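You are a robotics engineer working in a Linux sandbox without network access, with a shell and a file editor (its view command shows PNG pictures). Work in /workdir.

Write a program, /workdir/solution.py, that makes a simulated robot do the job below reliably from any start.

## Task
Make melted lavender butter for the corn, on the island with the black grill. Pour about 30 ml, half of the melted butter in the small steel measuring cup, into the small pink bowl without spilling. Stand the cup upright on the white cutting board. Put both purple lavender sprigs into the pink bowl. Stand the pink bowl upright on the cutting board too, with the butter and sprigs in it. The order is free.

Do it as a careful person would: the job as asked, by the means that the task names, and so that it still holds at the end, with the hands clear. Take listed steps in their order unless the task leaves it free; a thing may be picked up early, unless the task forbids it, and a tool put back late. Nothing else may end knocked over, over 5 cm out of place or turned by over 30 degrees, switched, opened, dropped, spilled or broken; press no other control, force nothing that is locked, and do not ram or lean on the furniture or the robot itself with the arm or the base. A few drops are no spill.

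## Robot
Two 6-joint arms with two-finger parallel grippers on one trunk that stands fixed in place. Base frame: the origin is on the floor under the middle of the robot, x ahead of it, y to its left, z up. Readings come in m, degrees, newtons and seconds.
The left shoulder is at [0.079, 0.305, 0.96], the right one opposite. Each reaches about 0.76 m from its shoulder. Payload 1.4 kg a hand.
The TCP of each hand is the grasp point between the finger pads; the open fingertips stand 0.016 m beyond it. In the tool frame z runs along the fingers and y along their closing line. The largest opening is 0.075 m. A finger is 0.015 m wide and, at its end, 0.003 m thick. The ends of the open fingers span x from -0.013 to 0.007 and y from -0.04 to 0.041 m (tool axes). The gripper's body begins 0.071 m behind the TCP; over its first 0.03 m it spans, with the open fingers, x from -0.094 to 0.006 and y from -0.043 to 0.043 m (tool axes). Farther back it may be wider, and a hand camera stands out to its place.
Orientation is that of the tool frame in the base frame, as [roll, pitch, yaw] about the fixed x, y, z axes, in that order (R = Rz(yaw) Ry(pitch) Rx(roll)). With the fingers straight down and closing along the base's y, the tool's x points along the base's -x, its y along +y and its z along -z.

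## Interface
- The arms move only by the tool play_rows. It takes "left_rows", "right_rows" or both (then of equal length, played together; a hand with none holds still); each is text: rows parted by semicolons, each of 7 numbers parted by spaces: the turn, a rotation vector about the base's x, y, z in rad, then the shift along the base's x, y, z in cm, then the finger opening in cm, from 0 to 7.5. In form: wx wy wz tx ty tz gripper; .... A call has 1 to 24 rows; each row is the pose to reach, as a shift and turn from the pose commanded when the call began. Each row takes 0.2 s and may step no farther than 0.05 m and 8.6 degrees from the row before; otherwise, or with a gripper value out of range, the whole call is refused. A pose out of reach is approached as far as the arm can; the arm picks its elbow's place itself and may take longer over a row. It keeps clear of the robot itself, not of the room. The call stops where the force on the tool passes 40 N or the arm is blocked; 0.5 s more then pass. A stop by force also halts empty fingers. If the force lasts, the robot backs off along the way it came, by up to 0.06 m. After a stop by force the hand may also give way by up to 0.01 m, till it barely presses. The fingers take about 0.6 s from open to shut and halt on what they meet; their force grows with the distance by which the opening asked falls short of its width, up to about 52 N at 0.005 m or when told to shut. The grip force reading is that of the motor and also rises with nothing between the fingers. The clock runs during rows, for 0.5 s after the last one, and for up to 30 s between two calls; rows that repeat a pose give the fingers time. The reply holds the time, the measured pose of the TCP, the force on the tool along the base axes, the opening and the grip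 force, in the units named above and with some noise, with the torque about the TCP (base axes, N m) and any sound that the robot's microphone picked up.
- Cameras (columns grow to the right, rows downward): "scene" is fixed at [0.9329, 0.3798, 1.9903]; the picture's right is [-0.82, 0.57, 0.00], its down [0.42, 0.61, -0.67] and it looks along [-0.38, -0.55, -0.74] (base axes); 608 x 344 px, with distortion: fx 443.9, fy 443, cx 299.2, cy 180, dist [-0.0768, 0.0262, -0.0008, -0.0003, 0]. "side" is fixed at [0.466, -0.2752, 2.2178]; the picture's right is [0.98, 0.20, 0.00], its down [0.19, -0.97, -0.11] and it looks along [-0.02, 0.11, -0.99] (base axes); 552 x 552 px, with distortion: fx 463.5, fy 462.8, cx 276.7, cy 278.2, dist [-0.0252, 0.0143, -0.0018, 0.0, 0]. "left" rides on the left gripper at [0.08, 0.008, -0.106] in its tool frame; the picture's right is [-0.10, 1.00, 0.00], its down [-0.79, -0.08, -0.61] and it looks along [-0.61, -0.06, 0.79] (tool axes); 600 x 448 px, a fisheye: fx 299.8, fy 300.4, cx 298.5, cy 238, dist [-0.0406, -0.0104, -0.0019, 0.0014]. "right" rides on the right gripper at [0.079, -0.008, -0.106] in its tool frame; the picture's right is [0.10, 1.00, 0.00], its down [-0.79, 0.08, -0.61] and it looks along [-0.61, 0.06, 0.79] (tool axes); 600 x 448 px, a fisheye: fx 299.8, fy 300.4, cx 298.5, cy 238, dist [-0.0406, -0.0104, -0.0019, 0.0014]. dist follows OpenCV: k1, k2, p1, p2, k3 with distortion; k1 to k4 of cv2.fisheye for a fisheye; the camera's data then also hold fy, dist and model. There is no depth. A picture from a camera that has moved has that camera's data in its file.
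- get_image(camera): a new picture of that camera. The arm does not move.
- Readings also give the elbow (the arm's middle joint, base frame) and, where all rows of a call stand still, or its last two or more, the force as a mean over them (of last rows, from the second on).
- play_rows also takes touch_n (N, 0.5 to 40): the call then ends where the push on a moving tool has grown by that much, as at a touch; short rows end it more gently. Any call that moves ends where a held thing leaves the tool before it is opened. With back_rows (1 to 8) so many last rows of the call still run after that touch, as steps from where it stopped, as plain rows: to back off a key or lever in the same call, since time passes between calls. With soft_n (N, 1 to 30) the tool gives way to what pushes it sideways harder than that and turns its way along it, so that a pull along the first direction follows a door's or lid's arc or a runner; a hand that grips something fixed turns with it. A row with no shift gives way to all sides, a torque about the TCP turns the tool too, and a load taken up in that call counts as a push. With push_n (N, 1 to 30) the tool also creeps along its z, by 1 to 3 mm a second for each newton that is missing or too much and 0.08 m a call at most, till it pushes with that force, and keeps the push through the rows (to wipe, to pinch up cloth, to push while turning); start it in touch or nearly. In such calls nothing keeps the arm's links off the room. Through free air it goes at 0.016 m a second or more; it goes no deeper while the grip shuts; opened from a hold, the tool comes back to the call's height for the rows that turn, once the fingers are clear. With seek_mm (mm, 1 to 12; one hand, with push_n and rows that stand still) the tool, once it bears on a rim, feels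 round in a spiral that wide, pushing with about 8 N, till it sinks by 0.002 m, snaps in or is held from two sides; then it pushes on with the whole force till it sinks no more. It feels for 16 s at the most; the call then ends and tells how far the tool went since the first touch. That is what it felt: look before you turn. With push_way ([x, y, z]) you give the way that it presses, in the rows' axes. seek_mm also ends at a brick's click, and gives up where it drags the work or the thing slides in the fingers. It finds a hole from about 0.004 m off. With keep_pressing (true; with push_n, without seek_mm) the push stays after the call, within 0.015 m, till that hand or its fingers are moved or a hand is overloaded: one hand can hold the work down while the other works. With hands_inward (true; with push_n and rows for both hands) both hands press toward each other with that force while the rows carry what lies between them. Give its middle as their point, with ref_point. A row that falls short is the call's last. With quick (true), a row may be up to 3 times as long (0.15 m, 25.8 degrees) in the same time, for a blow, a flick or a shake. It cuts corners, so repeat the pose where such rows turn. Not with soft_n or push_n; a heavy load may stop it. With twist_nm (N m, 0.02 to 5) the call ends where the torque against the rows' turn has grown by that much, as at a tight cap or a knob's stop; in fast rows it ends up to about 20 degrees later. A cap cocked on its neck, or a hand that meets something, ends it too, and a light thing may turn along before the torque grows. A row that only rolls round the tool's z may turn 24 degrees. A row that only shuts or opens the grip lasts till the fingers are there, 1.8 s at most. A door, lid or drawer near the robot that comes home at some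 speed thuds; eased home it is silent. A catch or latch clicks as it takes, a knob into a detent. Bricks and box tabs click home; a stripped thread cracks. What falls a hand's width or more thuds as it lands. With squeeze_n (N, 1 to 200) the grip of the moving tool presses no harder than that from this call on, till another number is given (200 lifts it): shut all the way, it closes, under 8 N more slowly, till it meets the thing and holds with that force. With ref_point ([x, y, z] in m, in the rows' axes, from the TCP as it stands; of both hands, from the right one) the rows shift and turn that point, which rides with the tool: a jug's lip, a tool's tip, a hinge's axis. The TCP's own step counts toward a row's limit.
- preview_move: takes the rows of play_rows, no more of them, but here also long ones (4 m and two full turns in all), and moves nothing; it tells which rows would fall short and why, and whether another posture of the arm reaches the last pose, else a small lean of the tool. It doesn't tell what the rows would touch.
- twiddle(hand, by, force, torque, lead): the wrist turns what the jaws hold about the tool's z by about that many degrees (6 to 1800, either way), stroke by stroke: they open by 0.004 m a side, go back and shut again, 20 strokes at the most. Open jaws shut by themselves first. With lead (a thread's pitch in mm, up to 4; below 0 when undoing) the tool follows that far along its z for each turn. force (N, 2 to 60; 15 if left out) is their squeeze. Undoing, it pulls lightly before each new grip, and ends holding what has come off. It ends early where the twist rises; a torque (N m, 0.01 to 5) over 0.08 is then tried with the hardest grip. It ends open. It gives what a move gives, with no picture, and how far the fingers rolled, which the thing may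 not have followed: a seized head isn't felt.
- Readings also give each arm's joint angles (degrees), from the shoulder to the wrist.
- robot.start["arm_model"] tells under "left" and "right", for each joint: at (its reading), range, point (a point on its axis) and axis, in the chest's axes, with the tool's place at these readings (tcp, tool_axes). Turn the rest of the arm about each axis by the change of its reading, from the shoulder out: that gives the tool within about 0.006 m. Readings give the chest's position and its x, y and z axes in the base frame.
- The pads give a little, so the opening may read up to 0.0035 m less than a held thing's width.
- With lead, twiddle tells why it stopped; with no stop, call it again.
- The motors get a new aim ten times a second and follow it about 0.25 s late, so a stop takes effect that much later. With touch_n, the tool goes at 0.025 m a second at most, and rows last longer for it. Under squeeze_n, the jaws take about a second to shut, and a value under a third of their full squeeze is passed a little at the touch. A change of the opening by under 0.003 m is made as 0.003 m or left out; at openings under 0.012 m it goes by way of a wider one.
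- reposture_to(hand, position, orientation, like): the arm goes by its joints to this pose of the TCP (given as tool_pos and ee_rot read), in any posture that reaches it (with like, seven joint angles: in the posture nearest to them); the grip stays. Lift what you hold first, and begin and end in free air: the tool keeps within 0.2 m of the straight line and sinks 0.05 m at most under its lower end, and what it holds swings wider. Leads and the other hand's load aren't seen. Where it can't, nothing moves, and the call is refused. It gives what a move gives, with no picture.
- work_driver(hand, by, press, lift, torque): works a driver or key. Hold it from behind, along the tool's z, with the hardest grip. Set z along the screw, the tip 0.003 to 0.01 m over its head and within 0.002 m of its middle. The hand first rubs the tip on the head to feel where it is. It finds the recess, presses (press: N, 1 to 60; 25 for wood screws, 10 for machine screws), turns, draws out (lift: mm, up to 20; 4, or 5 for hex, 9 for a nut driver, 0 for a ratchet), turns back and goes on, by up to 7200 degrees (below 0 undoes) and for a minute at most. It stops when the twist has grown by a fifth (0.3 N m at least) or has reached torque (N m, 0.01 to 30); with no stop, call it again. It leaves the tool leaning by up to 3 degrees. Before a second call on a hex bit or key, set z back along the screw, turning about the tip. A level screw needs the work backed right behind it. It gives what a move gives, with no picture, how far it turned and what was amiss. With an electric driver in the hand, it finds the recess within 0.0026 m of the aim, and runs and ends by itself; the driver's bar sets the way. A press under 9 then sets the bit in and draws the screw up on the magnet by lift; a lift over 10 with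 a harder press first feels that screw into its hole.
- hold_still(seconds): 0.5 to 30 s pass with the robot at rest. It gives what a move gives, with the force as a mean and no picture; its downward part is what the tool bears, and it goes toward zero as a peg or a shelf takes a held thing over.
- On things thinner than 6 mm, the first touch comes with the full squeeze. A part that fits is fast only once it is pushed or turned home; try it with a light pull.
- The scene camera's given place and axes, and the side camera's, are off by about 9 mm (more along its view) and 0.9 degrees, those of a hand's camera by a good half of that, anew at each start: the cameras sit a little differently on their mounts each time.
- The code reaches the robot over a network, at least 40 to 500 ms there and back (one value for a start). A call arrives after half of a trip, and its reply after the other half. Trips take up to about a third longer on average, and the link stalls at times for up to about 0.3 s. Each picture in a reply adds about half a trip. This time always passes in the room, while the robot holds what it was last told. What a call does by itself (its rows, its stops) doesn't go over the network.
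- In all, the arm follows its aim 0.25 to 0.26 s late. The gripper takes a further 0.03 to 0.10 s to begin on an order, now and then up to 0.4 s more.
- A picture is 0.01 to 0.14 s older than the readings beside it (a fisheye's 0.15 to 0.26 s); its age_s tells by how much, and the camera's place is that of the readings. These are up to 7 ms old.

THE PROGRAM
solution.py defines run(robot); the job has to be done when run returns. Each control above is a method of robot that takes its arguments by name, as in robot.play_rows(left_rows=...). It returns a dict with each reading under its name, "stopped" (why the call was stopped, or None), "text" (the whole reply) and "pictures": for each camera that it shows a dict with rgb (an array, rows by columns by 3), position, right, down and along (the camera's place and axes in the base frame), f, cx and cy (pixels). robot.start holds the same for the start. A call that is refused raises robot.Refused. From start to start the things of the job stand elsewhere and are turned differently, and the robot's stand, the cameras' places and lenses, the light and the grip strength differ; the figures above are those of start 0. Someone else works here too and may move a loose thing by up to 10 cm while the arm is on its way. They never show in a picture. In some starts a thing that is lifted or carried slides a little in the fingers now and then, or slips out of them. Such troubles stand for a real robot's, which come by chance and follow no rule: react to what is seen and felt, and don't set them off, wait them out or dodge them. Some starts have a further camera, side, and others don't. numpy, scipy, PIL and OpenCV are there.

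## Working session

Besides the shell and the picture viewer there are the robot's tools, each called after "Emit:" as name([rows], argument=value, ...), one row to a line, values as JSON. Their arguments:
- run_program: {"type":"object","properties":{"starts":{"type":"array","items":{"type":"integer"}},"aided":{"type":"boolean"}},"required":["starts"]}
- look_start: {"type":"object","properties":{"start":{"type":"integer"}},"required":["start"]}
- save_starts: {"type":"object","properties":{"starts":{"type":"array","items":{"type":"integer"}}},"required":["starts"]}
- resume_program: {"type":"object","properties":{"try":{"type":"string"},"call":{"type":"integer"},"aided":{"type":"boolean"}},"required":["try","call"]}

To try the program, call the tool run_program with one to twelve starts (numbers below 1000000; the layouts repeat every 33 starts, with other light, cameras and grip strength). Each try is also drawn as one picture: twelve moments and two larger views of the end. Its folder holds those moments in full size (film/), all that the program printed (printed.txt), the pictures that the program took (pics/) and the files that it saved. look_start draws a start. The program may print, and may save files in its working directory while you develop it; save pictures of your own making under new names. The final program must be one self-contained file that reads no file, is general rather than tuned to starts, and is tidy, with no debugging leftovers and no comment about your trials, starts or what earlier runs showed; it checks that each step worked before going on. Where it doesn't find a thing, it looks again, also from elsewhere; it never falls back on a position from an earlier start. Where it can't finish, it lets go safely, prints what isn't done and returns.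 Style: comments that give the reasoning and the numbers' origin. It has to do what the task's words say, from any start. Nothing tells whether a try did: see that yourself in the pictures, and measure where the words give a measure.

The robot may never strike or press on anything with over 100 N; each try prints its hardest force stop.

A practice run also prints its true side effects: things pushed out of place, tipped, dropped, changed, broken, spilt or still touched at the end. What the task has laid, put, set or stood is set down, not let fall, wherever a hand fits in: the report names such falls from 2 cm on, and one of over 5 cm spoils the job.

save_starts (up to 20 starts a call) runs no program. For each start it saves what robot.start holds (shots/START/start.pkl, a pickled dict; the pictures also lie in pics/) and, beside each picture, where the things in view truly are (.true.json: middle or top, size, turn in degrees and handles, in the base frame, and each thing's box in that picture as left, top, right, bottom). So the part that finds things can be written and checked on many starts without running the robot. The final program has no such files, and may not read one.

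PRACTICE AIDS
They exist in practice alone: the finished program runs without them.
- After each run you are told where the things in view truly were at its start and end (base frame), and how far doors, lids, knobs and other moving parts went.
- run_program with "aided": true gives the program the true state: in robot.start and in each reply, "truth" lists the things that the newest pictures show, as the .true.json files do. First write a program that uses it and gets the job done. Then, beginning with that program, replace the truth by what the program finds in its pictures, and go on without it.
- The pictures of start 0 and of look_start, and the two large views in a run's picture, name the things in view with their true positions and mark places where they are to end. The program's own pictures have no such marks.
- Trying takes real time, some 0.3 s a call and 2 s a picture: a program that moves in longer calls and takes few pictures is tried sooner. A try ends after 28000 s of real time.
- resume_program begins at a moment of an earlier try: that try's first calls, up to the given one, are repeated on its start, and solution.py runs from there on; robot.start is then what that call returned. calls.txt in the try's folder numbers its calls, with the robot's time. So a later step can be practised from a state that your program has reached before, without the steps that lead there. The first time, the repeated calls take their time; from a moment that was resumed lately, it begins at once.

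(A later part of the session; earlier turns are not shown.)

```bash
cd /workdir; python3 dev/build.py final; cat src/p1_geometry.py src/p2_world.py src/p3_arm.py
```

```text
import copy
from collections import Counter

import cv2
import numpy as np
from scipy.ndimage import gaussian_filter1d, map_coordinates
from scipy.spatial.transform import Rotation

# ---------------------------------------------------------------------------------------------
# Sizes of the things (m). They say what to look for; all places come from the pictures.
# ---------------------------------------------------------------------------------------------
TOP = 0.92                      # height of the island's worktop
BOARD_TOP = TOP + 0.004
BOARD_HALF = (0.15, 0.255)      # half the board's width and length
CUP_HEIGHT = 0.052
CUP_INSIDE = 0.036              # inner radius at the rim; the rolled bead stands out to 0.039
CUP_OUTSIDE = 0.039
HANDLE_HEIGHT = 0.05
HANDLE_END = 0.126              # from the cup's axis; the handle is flat, at the rim's height
BOWL_HEIGHT = 0.074
BOWL_RADIUS = 0.0728
# (radius, height) of the middle of the bowl's wall, which is about 5 mm thick.
BOWL_WALL = np.array([(0.0, 0.004), (0.030, 0.004), (0.042, 0.014), (0.055, 0.029),
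                      (0.063, 0.045), (0.0675, 0.060), (0.0705, 0.072)])
# Radius, height and ml of a pool of butter in the bowl, as the bowl's shape gives them.
POOL = np.array([(0.0, 0.007, 0), (0.021, 0.008, 2.5), (0.026, 0.008, 6), (0.0307, 0.0105, 10.5),
                 (0.033, 0.012, 18), (0.035, 0.0127, 26), (0.0382, 0.015, 37), (0.044, 0.021, 65),
                 (0.056, 0.035, 170)])
GRILL_HALF = (0.232, 0.176)     # at its foot; higher up it bulges by 0.01
GRILL_CORNER = 0.075            # radius of its corners
GRILL_TOP = TOP + 0.136
FOOD_TOP = TOP + 0.19           # corn and chicken on the grill
POST_TOP = TOP + 0.13           # the jar and the mug


class Trouble(Exception):
    """A step could not be done, or did not work."""


# ---------------------------------------------------------------------------------------------
# Poses are 4 x 4 matrices and angles are degrees. Nearly all functions also take whole arrays
# of them, so that the planner can weigh thousands of ways at once.
# ---------------------------------------------------------------------------------------------
def turn(axis, degrees):
    """The turn about the x, y or z axis."""
    angle = np.radians(degrees)
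    i, j = {"x": (1, 2), "y": (2, 0), "z": (0, 1)}[axis]
    pose = np.tile(np.eye(4), np.shape(angle) + (1, 1))
    pose[..., i, i] = pose[..., j, j] = np.cos(angle)
    pose[..., j, i] = np.sin(angle)
    pose[..., i, j] = -np.sin(angle)
    return pose


def shift(x=0.0, y=0.0, z=0.0):
    vector = np.stack(np.broadcast_arrays(x, y, z), -1)
    pose = np.tile(np.eye(4), vector.shape[:-1] + (1, 1))
    pose[..., :3, 3] = vector
    return pose


def make_pose(rotation, position):
    pose = np.eye(4)
    pose[:3, :3], pose[:3, 3] = rotation, position
    return pose


def small_pose(values):
    """A pose from a shift (m) and a rotation vector (degrees)."""
    return make_pose(Rotation.from_rotvec(np.radians(values[3:6])).as_matrix(), values[:3])


def inverse(pose):
    return np.linalg.inv(pose)


def apply(pose, points):
    """The points (n x 3), as each of the poses places them."""
    return np.asarray(points) @ np.swapaxes(pose[..., :3, :3], -1, -2) + pose[..., None, :3, 3]


def angle_between(a, b):
    """The angle of the turn that leads from pose a to pose b."""
    trace = (a[..., :3, :3] * b[..., :3, :3]).sum((-1, -2))
    return np.degrees(np.arccos(np.clip((trace - 1) / 2, -1, 1)))


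def mismatch(a, b):
    """How far (m) two poses are apart; a turn counts by what it moves a point 6 cm away."""
    return max(length((a - b)[:3, 3]), angle_between(a, b) / 1000)


def blend(a, b, shares):
    """Poses on the straight way from a to b."""
    shares = np.asarray(shares, float)[:, None]
    whole = Rotation.from_matrix(b[:3, :3] @ a[:3, :3].T).as_rotvec()
    poses = shift(*(a[:3, 3] + shares * (b[:3, 3] - a[:3, 3])).T)
    poses[:, :3, :3] = Rotation.from_rotvec(shares * whole).as_matrix() @ a[:3, :3]
    return poses


def heading(vector):
    return np.degrees(np.arctan2(vector[..., 1], vector[..., 0]))


def direction(degrees):
    return np.stack([np.cos(np.radians(degrees)), np.sin(np.radians(degrees))], -1)


def wrap(degrees):
    return (degrees + 180) % 360 - 180


def length(vector):
    return np.linalg.norm(vector, axis=-1)


def grid(*values):
    """All combinations of the values, as one flat array for each."""
    return [v.ravel() for v in np.meshgrid(*values, indexing="ij")]


def ring(radius, height, count):
    return np.c_[radius * direction(np.arange(count) * 360 / count), np.full(count, height)]


# ---------------------------------------------------------------------------------------------
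# The arm. Link lengths and ranges are those of robot.start["arm_model"], without its third
# joint, which is fixed. side is 1 for the right arm and -1 for the left, its mirror image.
# ---------------------------------------------------------------------------------------------
LOWEST = np.array([-148, -88, 2, -88, 2, -118.0])
HIGHEST = np.array([173, 118, 175, 88, 178, 118.0])
UPPER_ARM = 0.264
FOREARM = (0.245, 0.06)
WRIST_LINK = 0.074
TCP_FROM_WRIST = np.array([0.044, 0.0, 0.1663])     # in the tool's axes
FINGERS_DOWN = np.diag([-1.0, 1.0, -1.0, 1.0])
FINGERTIP = 0.016                                   # beyond the TCP


def shoulder(side):
    return np.array([0.06, -0.3 * side, 0.96])


def arm_frames(side, q):
    """The frames of elbow, wrist and tool at the joint angles q."""
    q = np.moveaxis(np.asarray(q, float), -1, 0)
    elbow = (shift(*shoulder(side)) @ turn("z", side * q[0]) @ shift(0.02) @ turn("y", q[1])
             @ shift(z=UPPER_ARM) @ turn("y", q[2] - 90))
    wrist = elbow @ shift(FOREARM[0], 0, FOREARM[1]) @ turn("y", q[3] - 90) @ shift(z=-WRIST_LINK)
    tool = (wrist @ turn("x", side * (90 - q[4])) @ turn("z", -side * q[5]) @ FINGERS_DOWN
            @ shift(*TCP_FROM_WRIST))
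    return elbow, wrist, tool


def tool_pose(side, q):
    return arm_frames(side, q)[2]


def joint_angles(side, pose):
    """The joint angles (elbow up) for a pose of the tool; nan where it is out of reach."""
    # The last two axes meet in the wrist point, which lies in the arm's upright plane.
    wrist = pose[..., :3, 3] - pose[..., :3, :3] @ TCP_FROM_WRIST - shoulder(side)
    swing = heading(wrist)
    rest = turn("z", -swing) @ pose @ FINGERS_DOWN
    pitch = np.arctan2(rest[..., 0, 2], rest[..., 2, 2])
    lean = np.arcsin(np.clip(rest[..., 1, 2], -1, 1))
    roll = np.arctan2(rest[..., 1, 0], rest[..., 1, 1])
    out = length(wrist[..., :2]) - 0.02 + WRIST_LINK * np.sin(pitch)
    up = wrist[..., 2] + WRIST_LINK * np.cos(pitch)
    span, forearm = np.hypot(out, up), np.hypot(*FOREARM)
    with np.errstate(invalid="ignore"):
        at_shoulder = np.arccos((UPPER_ARM**2 + span**2 - forearm**2) / (2 * UPPER_ARM * span))
        at_elbow = np.arccos((UPPER_ARM**2 + forearm**2 - span**2) / (2 * UPPER_ARM * forearm))
    second = np.degrees(np.arctan2(out, up) - at_shoulder)
    third = 180 - np.degrees(at_elbow - np.arctan2(FOREARM[1], FOREARM[0]))
    return np.stack([side * swing, second, third, np.degrees(pitch) + 180 - second - third,
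                     90 + side * np.degrees(lean), -side * np.degrees(roll)], -1)


def hand_balls(opening):
    """Balls (x, y, z, radius in the tool's axes) that wrap the fingers, gripper and camera."""
    # A finger is a triangular plate that widens towards -x and thickens outward.
    finger = ((0.014, 0.002, (0.004, -0.006)), (0.0, 0.003, (0.003, -0.008, -0.018)),
              (-0.02, 0.006, (0.0, -0.017, -0.034)), (-0.045, 0.013, (-0.007, -0.03, -0.05)),
              (-0.068, 0.013, (-0.007, -0.035, -0.06, -0.085)))
    balls = [(x, sign * (opening / 2 + r), z, r)
             for z, r, xs in finger for x in xs for sign in (-1, 1)]
    balls += [(x, y, -0.085, 0.015) for x in (-0.009, -0.044, -0.079) for y in (-0.028, 0, 0.028)]
    balls += [(-0.044, 0, z, 0.032) for z in (-0.115, -0.14, -0.166)]
    balls += [(x, 0, -0.118, 0.008) for x in (0.005, 0.03, 0.055)] + [(0.085, 0, -0.118, 0.022)]
    return np.array(balls)


TIP_BALLS = 10      # so many of the first hand balls make the fingertips, which do the touching


def arm_balls(side, q, opening):
    """Centres and radii of the balls that wrap hand, wrist and forearm at joint angles q."""
    elbow, wrist, tool = arm_frames(side, q)
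    hand = hand_balls(opening)
    centres = np.concatenate([
        apply(tool, hand[:, :3]),
        apply(wrist, [(0.06, 0, 0), (0.04, 0, 0.04), (0, 0, WRIST_LINK)]),
        apply(elbow, [(0.17, 0, 0.055), (0.09, 0, 0.05)])], -2)
    return centres, np.r_[hand[:, 3], 0.045, 0.035, 0.045, 0.04, 0.04]


# Balls that wrap the things that are carried, in their own frames: the origin is under the
# middle of a vessel, with x along the cup's handle, or in the middle of a sprig, with x along it.
CUP_BALLS = np.r_[np.c_[ring(0.030, 0.006, 10), np.full(10, 0.006)],
                  np.c_[ring(0.033, 0.026, 10), np.full(10, 0.005)],
                  np.c_[ring(0.036, 0.049, 14), np.full(14, 0.004)],
                  [(x, y, 0.05, 0.004) for x in (0.06, 0.08, 0.1, 0.122) for y in (-0.006, 0.006)]]
BOWL_BALLS = np.concatenate([np.c_[ring(r, z, 18), np.full(18, 0.004)] for r, z in BOWL_WALL[1:]])
SPRIG_BALLS = np.array([(x, 0, 0, 0.004) for x in np.linspace(-0.053, 0.053, 7)])


# ---------------------------------------------------------------------------------------------
# What stands on the island, and how far points are from it.
# ---------------------------------------------------------------------------------------------
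def _solid(sideways, above):
    """The distance to an upright solid, from those to its side and its top."""
    return (np.hypot(np.maximum(sideways, 0), np.maximum(above, 0))
            + np.minimum(np.maximum(sideways, above), 0))


def from_post(points, centre, radius, top):
    return _solid(length(points[..., :2] - centre) - radius, points[..., 2] - top)


def from_block(points, centre, yaw, half, corner, top):
    along, across = direction(yaw), direction(yaw + 90)
    offset = points[..., :2] - centre
    outline = _solid(np.abs(offset @ along) - half[0] + corner,
                     np.abs(offset @ across) - half[1] + corner) - corner
    return _solid(outline, points[..., 2] - top)


def from_line(points, a, b):
    a, b = np.asarray(a), np.asarray(b)
    share = np.clip((points - a) @ (b - a) / ((b - a) @ (b - a)), 0, 1)
    return length(points - a - share[..., None] * (b - a))


def from_wall(points, pose, profile):
    """The distance to the wall of an upright vessel with that (radius, height) profile."""
    section = np.stack([length(points[..., :2] - pose[:2, 3]), points[..., 2] - pose[2, 3]], -1)
    return np.min([from_line(section, a, b) for a, b in zip(profile, profile[1:])], 0)


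def from_sprigs(points, sprigs):
    lines = [from_line(points, *apply(sprig, SPRIG_BALLS[[0, -1], :3])) for sprig in sprigs]
    return np.min([np.ones(points.shape[:-1]), *lines], 0)


def board_pose(board):
    return shift(board[0], board[1], BOARD_TOP) @ turn("z", board[2])


def inside_board(points, board):
    """How far the points lie inside the outline of a board at x, y, yaw."""
    offset = points[..., :2] - board[:2]
    return np.minimum(BOARD_HALF[0] - np.abs(offset @ direction(board[2])),
                      BOARD_HALF[1] - np.abs(offset @ direction(board[2] + 90)))


def inside_grill(points, grill):
    return -from_block(points, grill[:2], grill[2], GRILL_HALF, GRILL_CORNER, np.inf)


class World:
    """Where the things were last seen."""

    def __init__(self):
        self.at = {}                    # the poses of "cup" and "bowl", unless they are in the hand
        self.sprigs = []                # the poses of those that lie loose
        self.laid = []                  # the headings of those in the bowl
        self.board = self.grill = None  # x, y, yaw
        self.edge = None                # x of the island's near edge
        self.posts = []                 # other tall things: x, y, radius, top
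        self.unsure = True              # while so, the arm keeps above all that stands about

    def footing(self, point):
        """The height of what a thing stands on there."""
        return BOARD_TOP if inside_board(point, self.board) > 0 else TOP

    def distance(self, points, without=()):
        """From each point to the nearest thing, leaving out those that are named."""
        found = [np.ones(points.shape[:-1])]
        if "top" not in without:
            found.append(points[..., 2] - BOARD_TOP)
        if self.unsure:
            # The island begins just ahead of the hands as they stand at the start.
            found.append(_solid(0.32 - points[..., 0], points[..., 2] - POST_TOP))
        if self.grill is not None:
            place = (self.grill[:2], self.grill[2])
            found.append(from_block(points, *place, GRILL_HALF, GRILL_CORNER, GRILL_TOP - 0.01)
                         - 0.01)
            found.append(from_block(points, *place, (0.16, 0.15), 0.03, FOOD_TOP))
        if "bowl" in self.at and "bowl" not in without:
            found.append(from_wall(points, self.at["bowl"], BOWL_WALL) - 0.0025)
        if "cup" in self.at and "cup" not in without:
            # The butter counts as solid: no finger is to dip into it.
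            wall = [(0.0, 0.02), (0.037, 0.02), (0.037, 0.0), (0.037, CUP_HEIGHT - 0.002)]
            found.append(from_wall(points, self.at["cup"], np.array(wall)) - 0.002)
        if "cup" in self.at:
            ends = apply(self.at["cup"], [(0.046, 0, 0.046), (HANDLE_END - 0.006, 0, 0.046)])
            found.append(from_line(points, *ends) - 0.009)
        found += [from_post(points, post[:2], *post[2:]) for post in self.posts]
        return np.min(found, 0)


# ---------------------------------------------------------------------------------------------
# Moving one arm. Poses and joint angles here are the true ones, as far as they are known:
# the readings plus the joint offsets that the survey finds.
# ---------------------------------------------------------------------------------------------
SAFE = 0.010                # the gap that ways keep: the soft joints trail by up to 7 mm
FREE = (0.040, 7.5)         # the longest step and turn of one row (0.2 s) with nothing to spill
STEADY = (0.018, 4.0)       # ... with a vessel, whose butter should not slosh
CREEP = (0.005, 2.0)        # ... for the last centimetres
OPEN, EMPTY = 0.075, 0.0012
# Degrees by which friction holds each joint behind its aim, in the sense in which it last moved.
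FRICTION = np.array([0.22, 0.38, 0.28, 0.28, 0.42, 0.32])


class Load:
    """A held thing: its pose in the tool's frame and the balls that wrap it."""

    def __init__(self, pose, balls):
        self.pose, self.balls = pose, balls


class Arm:
    def __init__(self, robot, name, world):
        self.robot, self.name, self.world = robot, name, world
        self.side = 1 if name == "right" else -1
        self.offsets = np.zeros(6)
        self.random = np.random.default_rng(0)
        self.note(robot.start)
        self.sense = np.zeros(6)        # in which each joint last moved, from -1 to 1
        self.opening = min(self.width, OPEN)
        self.load = None

    def note(self, reply):
        angles = Rotation.from_euler("xyz", reply[self.name + "_ee_rot"], degrees=True)
        self.read_pose = make_pose(angles.as_matrix(), reply[self.name + "_tool_pos"])
        self.read_q = np.delete(reply[self.name + "_joint angles"], 2)
        self.width = reply[self.name + "_width"]
        self.reply = reply

    @property
    def q(self):
        return self.read_q + self.offsets

    @property
    def pose(self):
        return tool_pose(self.side, self.q)

    def solve(self, poses):
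        return joint_angles(self.side, poses)

    # -- what is in reach and clear ----------------------------------------------------------
    def reach_left(self, q):
        """Degrees to the nearest end of a joint's range.

        The elbow's count less, since its last 20 degrees before it is straight gain only 8 mm.
        """
        read = q - self.offsets
        left = np.minimum(read - LOWEST, HIGHEST - read).min(-1)
        return np.nan_to_num(np.minimum(left, (q[..., 2] - 21) / 3), nan=-90)

    def room(self, q, opening=None, load=None, tips_touch=(), load_touches=()):
        """The least gap (m) between the arm, with its load, and anything else, at each q.

        A degree left in a joint's range counts as 4 mm, about what it moves the tool.
        """
        opening = self.opening if opening is None else opening
        room = np.array(0.004 * self.reach_left(q))
        some = room > 0
        if not some.any():
            return room
        centres, radii = arm_balls(self.side, q[some], opening)
        tips = self.world.distance(centres[:, :TIP_BALLS], tips_touch) - radii[:TIP_BALLS]
        rest = self.world.distance(centres[:, TIP_BALLS:]) - radii[TIP_BALLS:]
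        gaps = [room[some], tips.min(1) + 0.004, rest.min(1)]
        # The hand also has to stay off the arm's own column, and well off the other arm.
        for side, radius in ((self.side, 0.09), (-self.side, 0.16)):
            apart = length(centres[:, :-2, :2] - shoulder(side)[:2]) - radii[:-2]
            gaps.append(apart.min(1) - radius)
        if load is not None:
            held = load.pose if load.pose.ndim == 2 else load.pose[some]
            points = apply(tool_pose(self.side, q[some]) @ held, load.balls[:, :3])
            gaps.append((self.world.distance(points, load_touches) - load.balls[:, 3]).min(1))
        room[some] = np.min(gaps, 0)
        return room

    def find_way(self, start, goal, to_q, spread, weights, load_touches=()):
        """A clear path of joint angles between two states, which to_q turns into joint angles.

        It is straight if that is clear, else the shortest by one or two of some random points.
        """
        def room(states):
            return self.room(to_q(states), load=self.load, load_touches=load_touches)

        ends = room(np.array([start, goal]))
        shares = np.linspace(0, 1, 13)

        def clear(a, b, gap_a, gap_b):
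            # Near an end that is itself close to something, that closeness is allowed.
            legs = a[..., None, :] + shares[:, None] * (b - a)[..., None, :]
            needed = np.minimum(gap_a + 0.04 * shares, gap_b + 0.04 * (1 - shares)) - 0.003
            return (room(legs) >= np.minimum(needed, 1.5 * SAFE)).all(-1)

        def confirmed(*points):
            states = np.concatenate([np.linspace(a, b, 40) for a, b in zip(points, points[1:])])
            return to_q(states) if room(states).min() >= min(ends.min() - 0.004, SAFE) else None

        if clear(start, goal, *ends) and (path := confirmed(start, goal)) is not None:
            return path
        for scale in (1, 1, 2, 2, 3, 4):
            vias = (start + self.random.uniform(-0.1, 1.1, (400, 1)) * (goal - start)
                    + self.random.normal(0, scale, (400, 6)) * spread)
            vias = vias[room(vias) > 1.5 * SAFE]
            first, last = vias[clear(start, vias, ends[0], 1)], vias[clear(vias, goal, 1, ends[1])]
            pairs = [(a, b) for a in first[:60] for b in last[:60]]
            pairs.sort(key=lambda p: length(np.diff([start, *p, goal], axis=0) * weights).sum())
            for a, b in pairs[:150]:
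                if clear(a, b, 1, 1) and (path := confirmed(start, a, b, goal)) is not None:
                    return path
        raise Trouble("no clear way for the arm")

    def way_to(self, goal):
        # The weights say how far each joint moves the hand.
        return self.find_way(self.q, goal, lambda q: q, np.array([6, 7, 10, 10, 10, 10]),
                             np.array([1, 1, 0.8, 0.5, 0.4, 0.25]))

    def way_with_load(self, goal):
        """A way that brings the held thing to a pose, tilted no more than at its two ends."""
        def state(pose):
            """x, y, z, the turn about the upright and the tilt as a rotation vector."""
            axis = np.cross([0, 0, 1], pose[:3, 2])
            tilt = axis / max(length(axis), 1e-9) * np.arccos(np.clip(pose[2, 2], -1, 1))
            yaw = heading(Rotation.from_rotvec(-tilt).apply(pose[:3, 0]))
            return np.r_[pose[:3, 3], yaw, np.degrees(tilt[:2])]

        def to_q(states):
            tilts = np.radians(states[..., 4:]).reshape(-1, 2)
            tilts = Rotation.from_rotvec(np.c_[tilts, np.zeros(len(tilts))]).as_matrix()
            poses = shift(states[..., 0], states[..., 1], states[..., 2]) @ turn("z", states[..., 3])
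            poses[..., :3, :3] = tilts.reshape(poses.shape[:-2] + (3, 3)) @ poses[..., :3, :3]
            return self.solve(poses @ inverse(self.load.pose))

        start, end = state(self.pose @ self.load.pose), state(goal)
        # Turn the way round that the wrist's roll allows: it is what mostly makes this turn.
        roll = self.solve(goal @ inverse(self.load.pose))[5] - self.q[5]
        end[3] = start[3] - self.side * roll + wrap(end[3] - start[3] + self.side * roll)
        return self.find_way(start, end, to_q, np.array([0.025, 0.025, 0.02, 12, 0, 0]),
                             np.array([1, 1, 2, 0.001, 0, 0]))

    # -- moving ------------------------------------------------------------------------------
    def play(self, start, poses, **options):
        """Plays rows that lead from the pose start through these poses."""
        rows = [[*Rotation.from_matrix(pose[:3, :3] @ start[:3, :3].T).as_rotvec(),
                 *100 * (pose[:3, 3] - start[:3, 3]), 100 * self.opening] for pose in poses]
        text = "; ".join(" ".join(f"{value:.4f}" for value in row) for row in rows)
        reply = self.robot.play_rows(**{self.name + "_rows": text}, **options)
        self.note(reply)
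        if reply["stopped"]:
            raise Trouble(f"the arm was stopped: {reply['stopped']}")
        self.check_load()

    def check_load(self):
        # Empty fingers read under 0.8 mm; the thinnest hold, on the cup's wall, reads 2 mm.
        if self.load is not None and self.width < EMPTY:
            raise Trouble("the fingers hold nothing")

    def follow(self, path, pace=FREE):
        """Goes along a path of joint angles that begins at the present ones, easing in and out.

        Rows count from the last command, so whatever lead that has for a load's sag is kept.
        """
        path = np.asarray(path) - self.offsets
        if not np.isfinite(path).all():
            raise Trouble("a way leads out of the arm's reach")
        senses = [self.sense]
        for step in np.diff(path, axis=0):
            senses.append(np.clip(senses[-1] + step / 0.3, -1, 1))
        path, self.sense = path + FRICTION * senses, senses[-1]
        poses = tool_pose(self.side, path)
        steps = np.maximum(length(np.diff(poses[:, :3, 3], axis=0)) / pace[0],
                           angle_between(poses[:-1], poses[1:]) / pace[1])
        done, start = np.r_[0, np.cumsum(steps + 1e-6)], poses[0]
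        # A call has 24 rows at the most, and easing takes up to a third of them.
        calls = int(np.ceil(done[-1] / 16))
        for begin in np.arange(calls) * done[-1] / calls:
            count = int(np.ceil(1.45 * done[-1] / calls))
            speeds = np.minimum(np.sin(np.pi * (np.arange(count) + 0.5) / count), 0.6)
            marks = begin + np.cumsum(speeds) / speeds.sum() * done[-1] / calls
            rows = tool_pose(self.side, np.stack([np.interp(marks, done, q) for q in path.T], -1))
            self.play(start, rows)
            start = rows[-1]
            # To fall short by no more than the joints sag does no harm.
            debug('miss', (self.read_pose - start)[:3, 3], angle_between(self.read_pose, start), [v for k, v in self.reply.items() if "out of reach" in k]) if length((self.read_pose - start)[:3, 3]) > 0.012 or any("out of reach" in key for key in self.reply) else 0
            if (any("out of reach" in key for key in self.reply)
                    and mismatch(self.read_pose, start) > 0.01):
                raise Trouble("a pose was out of the arm's reach")

    def go(self, goal):
        """Goes to the joint angles goal through free air."""
        self.follow(self.way_to(goal))

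    def slide(self, goal, within=0.002, tries=4, pace=CREEP):
        """Moves the tool straight to a pose, and goes on while friction or sag leave it short."""
        for _ in range(tries):
            if mismatch(self.pose, goal) < within:
                return
            self.follow(self.solve(blend(self.pose, goal, np.linspace(0, 1, 12))), pace)

    def rise(self, height, pace=STEADY):
        """Goes straight up, or up and back along the fingers, as far as the arm reaches."""
        up, back = grid(height * np.array([1, 0.75, 0.5, 0.25]), (0, 0.02, 0.04))
        # Empty fingers begin close to what they let go, but a load has to be clear on its way too.
        shares = np.array([1] if self.load is None else [0.5, 0.75, 1])
        ways = shift(z=np.outer(up, shares)) @ self.pose @ shift(z=-np.outer(back, shares))
        room = self.room(self.solve(ways), load=self.load, load_touches=("top",)).min(1)
        goal = ways[np.argmax(np.minimum(room, SAFE) + 0.1 * up - 0.02 * back), -1]
        if self.reach_left(self.solve(goal)) > 1:
            self.slide(goal, 0.008, 2, pace)

    def stay(self, rows, **options):
        self.play(np.eye(4), [np.eye(4)] * rows, **options)

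    def press(self, lowest):
        """Sinks with a light push till the tool rests on something, or is below lowest."""
        while (height := self.pose[2, 3]) > lowest:
            # Through free air, four such rows sink by about 18 mm.
            self.stay(4, push_n=3, push_way=[0, 0, -1])
            if height - self.pose[2, 3] < 0.004:
                return True
        return False

    def grip(self, opening, squeeze=200):
        self.opening = opening
        self.stay(3, squeeze_n=squeeze)

    def wait(self, seconds):
        self.note(self.robot.hold_still(seconds=seconds))
        self.check_load()
```

```bash
cd /workdir; cat src/p4a_view.py src/p4b_find.py
```

```text
# ---------------------------------------------------------------------------------------------
# Pictures. Light and colour cast differ, so all colours are taken relative to the worktop's:
# red is log(R/G), blue is log(B/G) and light is log(G), and all three are 0 on the worktop.
# ---------------------------------------------------------------------------------------------
PICTURE_CIRCLE = 1.0    # the fisheye's picture ends at this many focal lengths from its centre


class View:
    """A picture with the pose of its camera (x to the right, y down, z along the view)."""

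    def __init__(self, picture):
        axes = np.array([picture["right"], picture["down"], picture["along"]], float).T
        self.pose = make_pose(Rotation.from_matrix(axes).as_matrix(), picture["position"])
        self.focal = np.array([picture["f"], picture.get("fy", picture["f"])])
        self.centre = np.array([picture["cx"], picture["cy"]])
        self.fisheye = picture.get("model") == "fisheye"
        self.lens = np.array(picture.get("dist", np.zeros(5)), float)
        self.image = cv2.GaussianBlur(picture["rgb"].astype(np.float32), (0, 0), 0.6)
        self.white = np.ones(3)
        self.clear = np.zeros(self.image.shape[:2], np.uint8)   # 1 where it shows the room
        self.clear[2:-2, 2:-2] = 1
        if self.fisheye:
            rows, columns = np.indices(self.clear.shape)
            off_centre = length((np.dstack([columns, rows]) - self.centre) / self.focal)
            self.clear[off_centre > PICTURE_CIRCLE] = 0

    def project(self, points):
        """The pixels of points that are given in the camera's frame."""
        if self.fisheye:
            off = length(points[..., :2]) + 1e-12
            angle = np.minimum(np.arctan2(off, points[..., 2]), 1.4)
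            scale = angle * np.polyval(np.r_[self.lens[::-1], 1], angle**2) / off
            return points[..., :2] * scale[..., None] * self.focal + self.centre
        flat = np.clip(points[..., :2] / np.maximum(points[..., 2:], 1e-3), -1.2, 1.2)
        k1, k2, p1, p2, k3 = self.lens
        square = (flat**2).sum(-1, keepdims=True)
        bent = (flat * (np.polyval([k3, k2, k1, 1], square) + 2 * (flat @ [p2, p1])[..., None])
                + square * [p2, p1])
        return bent * self.focal + self.centre

    def pixels(self, points):
        return self.project((np.asarray(points) - self.pose[:3, 3]) @ self.pose[:3, :3])

    def hide(self, points, margin=4):
        """Marks what lies behind these points (in the camera's frame) as not seen."""
        hull = cv2.convexHull(np.round(self.project(points)).astype(np.int32))
        cv2.fillConvexPoly(self.clear, hull, 0)
        cv2.polylines(self.clear, [hull], True, 0, 2 * margin)

    def shows(self, pixels):
        where = np.clip(np.round(pixels).astype(int), 0, np.array(self.clear.shape[::-1]) - 1)
        return self.clear[where[..., 1], where[..., 0]] > 0

    def sample(self, pixels):
        """R, G and B at these pixels, as shares of the worktop's."""
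        where = [pixels[..., 1], pixels[..., 0]]
        return np.stack([map_coordinates(self.image[..., k], where, order=1, mode="nearest")
                         for k in range(3)], -1) / self.white

    def colours(self, points):
        """red, blue and light where the picture shows these points, and whether it does."""
        pixels = self.pixels(points)
        r, g, b = np.moveaxis(np.log(self.sample(pixels) + 0.03), -1, 0)
        return r - g, b - g, g, self.shows(pixels)

    def bright_colours(self, points):
        """R, G and B at those of the points that are seen, and neither dark nor glaring."""
        pixels = self.pixels(points.reshape(-1, 3))
        rgb = (self.sample(pixels) * self.white)[self.shows(pixels)] + 1
        return rgb[(rgb.max(1) < 250) & (rgb[:, 1] > 0.55 * np.percentile(np.r_[rgb[:, 1], 0], 85))]

    def expose(self, white, points):
        """Takes the worktop's tint from white, and its brightness from where it shows."""
        rgb = self.bright_colours(points)
        bare = (np.abs(tint(rgb) - tint(white)) < 0.04).all(1)
        self.white = white * (np.median(rgb[bare, 1]) / white[1] if bare.sum() > 40 else 1)

    def edges(self, points, outward, reach, strength):
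        """Looks for an edge across each point, up to reach pixels to either side.

        strength rates the steps (inner side less outer) in red, blue and light. Gives the
        edges' pixels, the direction across them, and how strong they are: 0 where not seen.
        """
        pixels = self.pixels(points)
        along = self.pixels(points + 0.01 * np.cross([0, 0, 1], outward)) - pixels
        across = along[:, ::-1] * [1, -1] / length(along)[:, None]
        across *= np.sign(((self.pixels(points + 0.01 * outward) - pixels) * across).sum(1))[:, None]
        marks = np.arange(-reach - 1.5, reach + 1.6, 0.5)
        lines = pixels[:, None] + marks[:, None] * across[:, None]
        # Logarithms would shift an edge towards its dark side, so these steps are linear.
        rgb = self.sample(lines) + 1e-3
        r, g, b = np.moveaxis((rgb[:, :-4] - rgb[:, 4:]) / rgb.mean((1, 2), keepdims=True), -1, 0)
        rating = strength(r - g, b - g, g)
        best = 1 + np.argmax(rating[:, 1:-1], 1)
        before, peak, after = np.take_along_axis(rating, best[:, None] + [-1, 0, 1], 1).T
        is_peak = (peak >= before) & (peak >= after) & self.shows(lines).all(1)
        between = np.where(is_peak, (before - after) / (before - 2 * peak + after - 1e-9), 0) / 4
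        return pixels + (marks[2 + best] + between)[:, None] * across, across, peak * is_peak


def on_level(view, point, height):
    """The point at that height which the view shows in the same pixel."""
    camera = view.pose[:3, 3]
    return camera + (point - camera) * (height - camera[2]) / (point[2] - camera[2])


def tint(rgb):
    return np.log(rgb[..., ::2] / rgb[..., 1:2])


def balance(views, points):
    """Finds the worktop's colour in views of one camera, from points that are mostly on it."""
    rgb = np.concatenate([view.bright_colours(points) for view in views] + [[(170, 170, 170)]])
    tints = tint(rgb)
    # Board, bowl and towel are all bluer than the worktop, so it is the yellowest large cluster.
    crowd = (np.abs(tints[::len(tints) // 300 + 1, None] - tints) < 0.02).all(-1).sum(1)
    common = tints[::len(tints) // 300 + 1][crowd >= 0.5 * crowd.max()]
    middle = common[np.argmin(common[:, 1])]
    for _ in range(4):
        bare = (np.abs(tints - middle) < 0.035).all(1)
        middle = np.median(tints[bare], 0)
    white = np.exp(np.insert(middle, 1, 0)) * np.median(rgb[bare, 1])
    for view in views:
        view.expose(white, points)
    return white


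def cells(centre, half, step, height):
    """A level grid of points round a centre."""
    x, y = np.meshgrid(*[c + step * np.arange(-round(h / step), round(h / step) + 1)
                         for c, h in zip(centre[:2], np.broadcast_to(half, 2))], indexing="ij")
    return np.dstack([x, y, np.full(x.shape, height)])


def mean_under(values, seen, kernel):
    """For each place of the kernel: the mean of the seen values under it, and the share seen."""
    kernel = kernel.astype(np.float32) / kernel.sum()
    total, share = (cv2.filter2D(a.astype(np.float32), -1, kernel, borderType=cv2.BORDER_CONSTANT)
                    for a in (values * seen, seen))
    return total / np.maximum(share, 0.25), share


def robust_fit(residuals, start, priors, scale, rounds=6):
    """Gauss-Newton that heeds residuals beyond scale less and less (Cauchy's weights).

    priors tells by how much each unknown may differ from 0, as a residual differs by 1.
    """
    values, priors = np.array(start, float), np.asarray(priors, float)
    for _ in range(rounds):
        now = residuals(values)
        slopes = np.array([(residuals(values + step) - now) / 1e-3
                           for step in 1e-3 * np.diag(priors)]).reshape(len(priors), -1)
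        weighted = slopes / (1 + (now / scale)**2)
        values -= priors * np.linalg.solve(weighted @ slopes.T + np.eye(len(priors)),
                                           weighted @ now + values / priors)
    return values


# ---------------------------------------------------------------------------------------------
# Finding things in a picture.
# ---------------------------------------------------------------------------------------------
ROUGHLY = 0.017     # a view from nearly level with a rim tells its distance no better than this


def ramp(values, low, high):
    return np.clip((values - low) / (high - low), 0, 1)


def butter_colour(red, blue, light):
    """Butter has hardly any blue (-1 and less); the steel wall above it mirrors it (-0.6)."""
    return ramp(-blue, 0.25, 0.55) * ramp(red, 0.0, 0.08)


def bowl_colour(red, blue, light):
    """The bowl is redder (0.05) and bluer (0.19) than the worktop; the board is less red."""
    return ramp(red + 0.6 * blue, 0.04, 0.14) * ramp(blue, -0.02, 0.06) * ramp(light, -1.3, -0.9)


class Rim:
    """What a vessel's rim looks like: a level circle with a colour inside it.

    alone: how much it counts against a place that the colour goes on outside the circle.
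    """

    def __init__(self, radius, height, colour, alone, strength):
        self.radius, self.height, self.colour = radius, height, colour
        self.alone, self.strength = alone, strength

    def search(self, view, foot, within, slack):
        """The place of the vessel's foot at which the colour best ends in a circle, if any.

        It looks up to within (m) to the sides of foot, and up to slack above and below.
        """
        step, band = self.radius / 16, 0.16 * self.radius
        out = length(cells((0, 0), self.radius + band, step, 0)) - self.radius
        found = []
        for rise in np.linspace(-slack, slack, 1 + 2 * int(np.ceil(np.sqrt(slack / 0.008)))):
            points = cells(foot, within + self.radius + band, step, foot[2] + rise + self.height)
            *colours, seen = view.colours(points)
            match = self.colour(*colours)
            inner, share = mean_under(match, seen, (out < 0) & (out > -band))
            outer, _ = mean_under(match, seen, (out > 0) & (out < band))
            middle, _ = mean_under(np.maximum(match, butter_colour(*colours)), seen, out < 0)
            # A pool in the bowl looks just like the cup, except that it has pink all round it.
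            pink, _ = mean_under(bowl_colour(*colours), seen, (out > 0) & (out < band))
            rating = (inner - self.alone * outer) * middle * ramp(share, 0.2, 0.6) * (pink < 0.5)
            rating[length(points[..., :2] - foot[:2]) > within] = 0
            best = np.unravel_index(np.argmax(rating), rating.shape)
            found.append((rating[best], points[best] - [0, 0, self.height]))
        rating, place = max(found, key=lambda f: f[0])
        return place if rating > 0.2 else None

    def refine(self, view, foot, slack):
        """Fits the circle to edges. Gives the foot's place and the share of the rim that fits."""
        outward = ring(1, 0, 90)
        circle = foot + self.radius * outward + [0, 0, self.height]
        moved = np.zeros(3)
        # The search is good to a tenth of the radius, which takes more pixels from close by.
        widest = max(5, round(0.1 * self.radius * view.focal[0] / length(foot - view.pose[:3, 3])))
        for reach in (widest, 5, 3, 2):
            pixels, across, strong = view.edges(circle + moved, outward, reach, self.strength)

            def misses(move):
                return ((view.pixels(circle + move) - pixels) * across).sum(1)[strong > 0.1]

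            moved = robust_fit(misses, moved, (0.02, 0.02, slack), reach / 3, 3)
        return foot + moved, (np.abs(misses(moved)) < 1.2).sum() / len(circle)

    def lets_see(self, points, camera, foot):
        """Whether a camera sees these points in the vessel over its near wall."""
        share = (foot[2] + self.height - points[..., 2:]) / (camera[..., 2:] - points[..., 2:])
        return length((points + share * (camera - points) - foot)[..., :2]) < 0.9 * self.radius

    def is_at(self, view, foot):
        """Whether the rim's edges lie as expected, also in a view too flat to show the colour."""
        place, share = self.refine(view, foot, 0.005)
        return share > 0.25 and length(place - foot) < ROUGHLY

    def find(self, view, foot, within, slack=0.008, needed=0.35):
        place = self.search(view, foot, within, slack)
        if place is None:
            return None
        # In a flat view of half a rim, the old place may be the better one to fit from.
        starts = (place, foot) if length(place - foot) < 0.015 else (place,)
        place, share = max((self.refine(view, start, slack + 0.001) for start in starts),
                           key=lambda fit: fit[1])
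        return place if share >= needed else None


BOWL_RIM = Rim(BOWL_RADIUS, BOWL_HEIGHT - 0.0004, bowl_colour, 1,
               lambda red, blue, light: 3 * red + 2.5 * blue + np.abs(light) * 0.6 + light * 0.2)
CUP_RIM = Rim(CUP_INSIDE, CUP_HEIGHT - 0.001, butter_colour, 1.8,
              lambda red, blue, light: 0.6 * red - blue + 0.3 * light)


def best_outline(total, count, points, within, yaws, inside):
    """x, y and yaw of the outline in which the matches at a grid of points best end; or None.

    total: the sum of the matches over count views. inside(points, place) tells how far points
    lie inside the outline.
    """
    match, seen = total / np.maximum(count, 1), count > 0
    near, step = points[..., :2].mean((0, 1)), points[1, 0, 0] - points[0, 0, 0]
    kernel, found = cells((0, 0), 0.33, step, TOP), []
    for yaw in yaws:
        depth = inside(kernel, np.array([0, 0, yaw]))
        inner, share = mean_under(match, seen, (depth > 0) & (depth < 0.025))
        outer, _ = mean_under(match, seen, (depth < 0) & (depth > -0.025))
        rating = (inner - outer) * np.sqrt(np.maximum(share, 0))
        rating[(np.abs(points[..., :2] - near) > within).any(-1)] = 0
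        best = np.unravel_index(np.argmax(rating), rating.shape)
        found.append((rating[best], np.r_[points[best][:2], yaw]))
    rating, place = max(found, key=lambda f: f[0])
    return place if rating > 0.15 else None


def find_board(views, near, within, turns, step):
    """The rectangle near an x, y and yaw that is paler and greener than what lies round it."""
    points = cells(near, np.add(within, 0.32), step, BOARD_TOP)
    total = count = 0
    for view in views:
        red, blue, light, seen = view.colours(points)
        seen &= light > -0.6    # what is darker is an arm or a thing in front of it
        # The board is less red (-0.05) and bluer (0.09) than the worktop.
        total = total + seen * ramp(0.5 * blue - red, 0.02, 0.07) * ramp(-red, -0.01, 0.02)
        count = count + seen
    return best_outline(total, count, points, within, near[2] + turns, inside_board)


def find_grill(views, near, within, turns, step, heights):
    """The patch over which the views show black, or the food on it, at all these heights."""
    points = cells(near, np.add(within, 0.32), step, TOP)
    total = count = 0
    for view in views:
        red, blue, light, seen = view.colours(np.array([points + [0, 0, z] for z in heights]))
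        # The grill's light is about -1.8; shadows on the worktop stay above -1.
        match = np.max([ramp(-light, 0.8, 1.3), ramp(red, 0.2, 0.3), ramp(-blue, 0.6, 0.8)], 0)
        seen &= bowl_colour(red, blue, light) < 0.5
        total = total + np.where(seen, match, 1).min(0) * seen.any(0)
        count = count + seen.any(0)
    return best_outline(total, count, points, within, near[2] + turns, inside_grill)


def find_edge(views, near):
    """x of the island's edge, where the bright worktop begins between the robot and a point."""
    points = cells((near[0] - 0.2, near[1]), (0.2, 0.12), 0.004, TOP)
    total = count = 0
    for view in views:
        red, blue, light, seen = view.colours(points)
        total, count = total + (seen * np.clip(light, -1, 0)).sum(1), count + seen.sum(1)
    light = total / np.maximum(count, 1)
    return points[2 + np.argmax((light[4:] - light[:-4]) * (count[:-4] > 20)), 0, 0]


def purple_colour(red, blue, light):
    """Lavender is as blue as the bowl or more so, but far darker."""
    return ramp(blue, 0.04, 0.14) * ramp(-light, 0.55, 0.85)


def black_colour(red, blue, light):
    return ramp(-light, 1.1, 1.6)


def mug_colour(red, blue, light):
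    """The mug is a pale yellow (blue -0.28); the wooden cupboards are redder and darker."""
    return ramp(-blue, 0.14, 0.22) * ramp(blue, -0.5, -0.4) * ramp(-red, -0.11, -0.07)


# The other things that are tall enough to be in the way: the radius to keep off, and the
# colours that they show at some heights.
JAR = (0.04, ((purple_colour, 0.008, (0.01, 0.025, 0.04, 0.055)), (black_colour, 0.012, (0.1,))))
MUG = (0.065, ((mug_colour, 0.028, (0.0, 0.02)), (mug_colour, 0.038, (0.1, 0.12))))


def find_post(views, points, look):
    """x, y, radius and top of an upright thing with that look at one of the points, or None."""
    rating = 1
    for colour, radius, heights in look[1]:
        samples = points[:, None] + np.concatenate([ring(radius, z, 4) for z in heights])
        total = count = 0
        for view in views:
            *colours, seen = view.colours(samples)
            total, count = total + (seen * colour(*colours)).mean(-1), count + seen.mean(-1)
        rating = rating * total / (count + 0.3)
    return np.r_[points[np.argmax(rating), :2], look[0], POST_TOP] if rating.max() > 0.15 else None


def board_edges(view, board):
    """Points on the board's outline (in its own frame), their pixels and the way across them."""
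    outward = np.repeat([(1, 0, 0), (-1, 0, 0), (0, 1, 0), (0, -1, 0)], 12, 0)
    along = np.tile(np.linspace(-0.85, 0.85, 12), 4)[:, None] * outward[:, [1, 0, 2]]
    points, pose = (outward + along) * [*BOARD_HALF, 0], board_pose(board)
    pixels, across, strong = view.edges(apply(pose, points), outward @ pose[:3, :3].T, 6,
                                        lambda red, blue, light: 2 * blue - 3 * red + light)
    some = (strong > 0.08) & (view.sample(pixels - 3 * across)[:, 1] > 0.7)
    return points[some], pixels[some], across[some]


def find_fingertips(views, expected):
    """The pixels of the two fingertips, from pictures that were taken with the same opening."""
    # The fingers are black in all pictures, while the worktop passes behind them in some.
    brightest = np.max([view.image[..., 1] / view.white[1] for view in views], 0)
    tips = []
    for column, row in np.round(expected).astype(int):
        fine = cv2.resize(brightest[row - 45:row + 75, column - 45:column + 45], None, fx=4, fy=4)
        _, labels = cv2.connectedComponents((fine < 0.55).astype(np.uint8))
        if not labels[-1].any():
            return None
        rows, columns = np.nonzero(labels == np.argmax(np.bincount(labels[-1])[1:]) + 1)
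        end = rows < rows.min() + 6
        if rows.min() == 0 or np.ptp(columns[end]) > 50:
            return None
        tips.append((np.array([columns[end].mean(), rows.min() - 0.5]) - 1.5) / 4
                    + [column - 45, row - 45])
    return np.array(tips)


def find_sprigs(view, near, within, height=TOP):
    """(rating, pose) of each sprig within some distance of a point; x points to its head."""
    points = cells(near, within + 0.04, 0.003, height + 0.004)
    red, blue, light, seen = view.colours(points)
    blue = (blue * seen).astype(np.float32)
    spots = (cv2.blur(blue, (3, 3)) - cv2.blur(blue, (11, 11))) * (blue > 0.12) * (light < 0.3)
    peaks = (spots > 0.06) & (spots == cv2.dilate(spots, np.ones((7, 7))))
    heads = []
    for spot in points[peaks][np.argsort(-spots[peaks])]:
        if all(length(spot - other) > 0.03 for other in heads):
            heads.append(spot)
    found = [sprig for head in heads[:10] for sprig in sprigs_by(view, head)]
    return distinct([sprig for sprig in found if length(sprig[1][:2, 3] - near[:2]) < within])


def sprigs_by(view, spot):
    """The sprigs that have their heads near a blue spot.

    The head is bluer (by 0.4) and the leafy middle less red (by 0.08) than what lies on both
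    sides of them, and both are darker. A clear picture rates about 0.8.
    """
    points, found = cells((0, 0), 0.11, 0.0015, 0), []
    red, blue, light, seen = view.colours(points + spot)
    maps = np.dstack([blue, -red, -light, seen]).astype(np.float32)
    middle, near = (len(points) - 1) / 2, length(points + [0.036, 0, 0]) < 0.042
    for yaw in range(0, 360, 4):
        turning = cv2.getRotationMatrix2D((middle, middle), -yaw, 1)
        # Means over strips of 4.5 x 40 mm, and how they stand out from those 9 mm to each side.
        means = cv2.blur(cv2.warpAffine(maps, turning, maps.shape[:2]), (3, 27))
        beside = np.maximum(np.roll(means, 6, 1), np.roll(means, -6, 1))
        bluer, greener, darker, _ = np.moveaxis(means - beside, -1, 0)
        blue, green, dark, seen = np.moveaxis(means, -1, 0)
        head = np.maximum(bluer / 0.35, 0) * ramp(blue, 0.05, 0.2)
        # A head that juts out over the island's edge has the dark floor behind it.
        head *= np.maximum(ramp(darker, 0.03, 0.15), (beside[..., 2] > 0.6) * ramp(dark, 0, 0.15))
        leaves = np.maximum(greener / 0.06, 0) * ramp(darker, 0.02, 0.1) * ramp(green, -0.02, 0.02)
        # The head's middle is 36 mm ahead of the sprig's, that of the leaves 10 mm behind it.
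        rating = near * np.sqrt(np.roll(head * (seen > 0.9), -24, 0)
                                * np.roll(leaves * (seen > 0.9) * (dark < 1.2), 7, 0))
        peaks = (rating > 0.32) & (rating == cv2.dilate(rating, np.ones((15, 15))))
        found += [(value, shift(*spot) @ turn("z", yaw) @ shift(*place))
                  for value, place in zip(rating[peaks], points[peaks])]
    return found


def distinct(sprigs):
    """The best of each group of (rating, pose) that have their heads in the same place."""
    kept = []
    for rating, pose in sorted(sprigs, key=lambda sprig: -sprig[0]):
        head = apply(pose, [(0.035, 0, 0)])
        if all(from_line(head, *apply(other, [(0.015, 0, 0), (0.055, 0, 0)])) > 0.008
               for _, other in kept):
            kept.append((rating, pose))
    return kept


def find_handle(sightings):
    """The heading of the cup's handle and whether it is clear, from views and the cup's place.

    Steel may be bright or dark, but the handle has a sharp edge 10 mm to each side.
    """
    yaws, total, count = np.arange(-180, 180, 2), 0, 0
    out, side, across = np.meshgrid(np.linspace(0.05, 0.11, 13), np.array([-1, 1]),
                                    np.arange(0.006, 0.0141, 0.001), indexing="ij")
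    strip = np.stack([out, side * across, np.full(out.shape, HANDLE_HEIGHT)], -1)
    for view, foot in sightings:
        points = apply(shift(*foot) @ turn("z", yaws), strip.reshape(-1, 3))
        red, blue, light, seen = (a.reshape(-1, *out.shape) for a in view.colours(points))
        steps = sum(weight * np.abs(a[..., 3:] - a[..., :-3])
                    for weight, a in ((1, light), (2, blue), (3, red))).max(-1)
        seen = seen.all((2, 3))
        total, count = total + (np.minimum(steps.min(-1), 0.4) * seen).sum(1), count + seen.sum(1)
    # The handle rates about 0.3, and what else lies beside the cup about half of that.
    rating = total / (count + 6)
    rival = rating[np.abs(wrap(yaws - yaws[np.argmax(rating)])) > 30].max()
    return yaws[np.argmax(rating)], len(sightings) > 1 and rating.max() > max(0.2, 1.3 * rival)


def pool_radius(view, foot):
    """The radius of the pool of butter in the bowl; None where its edge is hidden."""
    outward, radii = ring(1, 0, 72), np.arange(0.006, 0.056, 0.00025)
    heights = np.interp(radii, POOL[:, 0], POOL[:, 1])
    points = foot + radii[:, None, None] * outward + heights[:, None, None] * [0, 0, 1]
    pixels = view.pixels(points)
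    seen = view.shows(pixels) & BOWL_RIM.lets_see(points, view.pose[:3, 3], foot)
    red, green, blue = np.moveaxis(view.sample(pixels), -1, 0)
    butter = seen & (blue < 0.6 * green)
    # The pool ends where the blue rises most over 3 mm, from butter to pink. It also rises at
    # a lamp's glare on the pool, but that is brighter and mostly has more butter beyond it.
    beyond = np.logical_or.accumulate(butter[::-1])[::-1]
    rise = ((blue[12:] - blue[:-12]) * (butter[:-12] & seen[12:] & ~beyond[12:])
            * (red[12:] < 1.15 * red[:-12]))
    some = rise.max(0) > 0.1
    if some.sum() < 24:
        inner = (radii < 0.03)[:, None] & seen
        return 0.0 if inner.sum() > 2000 and butter[inner].mean() < 0.1 else None
    weights = np.maximum(rise - 0.7 * rise.max(0), 0)[:, some]
    ends = radii[6:-6] @ weights / weights.sum(0)
    # The rim gives the pool's middle to about 2 mm, so that is fitted along with the radius.
    fit = robust_fit(lambda v: (v[0] + outward[some, :2] @ v[1:] - ends) / 0.001,
                     (np.median(ends), 0, 0), (1, 0.002, 0.002), 0.7)
    debug('pool', some.sum(), fit, np.median(np.abs(fit[0] + outward[some, :2] @ fit[1:] - ends)))
    return fit[0]


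def sprigs_in_bowl(view, foot):
    """How many sprigs lie in the bowl, up to two: each is a thin dark line on pink or yellow."""
    points = cells(foot, 0.08, 0.001, foot[2] + 0.03)
    pixels = view.pixels(points)
    inside = view.shows(pixels) & BOWL_RIM.lets_see(points, view.pose[:3, 3], foot)
    # Bowl and butter are both bright in red. Glare is cut off, or its borders would seem dark.
    red = np.clip(view.sample(pixels)[..., 0] * 120, 1, 255).astype(np.uint8)
    red = np.minimum(np.log(red), np.log(cv2.medianBlur(red, 21)) + 0.05).astype(np.float32)
    marks = ramp(cv2.morphologyEx(red, cv2.MORPH_BLACKHAT, np.ones((11, 11))), 0.1, 0.2) * inside
    marks, middle, ratings = marks.astype(np.float32), (len(points) - 1) / 2, []
    for _ in range(2):
        lines = []
        for yaw in range(0, 180, 2):
            turning = cv2.getRotationMatrix2D((middle, middle), yaw, 1)
            turned = cv2.dilate(cv2.warpAffine(marks, turning, marks.shape), np.ones((3, 1)))
            means = cv2.blur(turned, (71, 1), borderType=cv2.BORDER_CONSTANT)
            lines.append((means.max(), np.argmax(means.max(1)), turning))
        rating, row, turning = max(lines, key=lambda line: line[0])
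        rows = np.dstack([*np.indices(marks.shape)[::-1], np.ones(marks.shape)]) @ turning[1]
        marks[np.abs(rows - row) < 5] = 0
        ratings.append(rating)
    debug('lines', np.array(ratings))
    # A sprig marks most of a line of 71 mm; what is left of the first one marks up to half.
    return sum(rating > 0.6 for rating in ratings)
```

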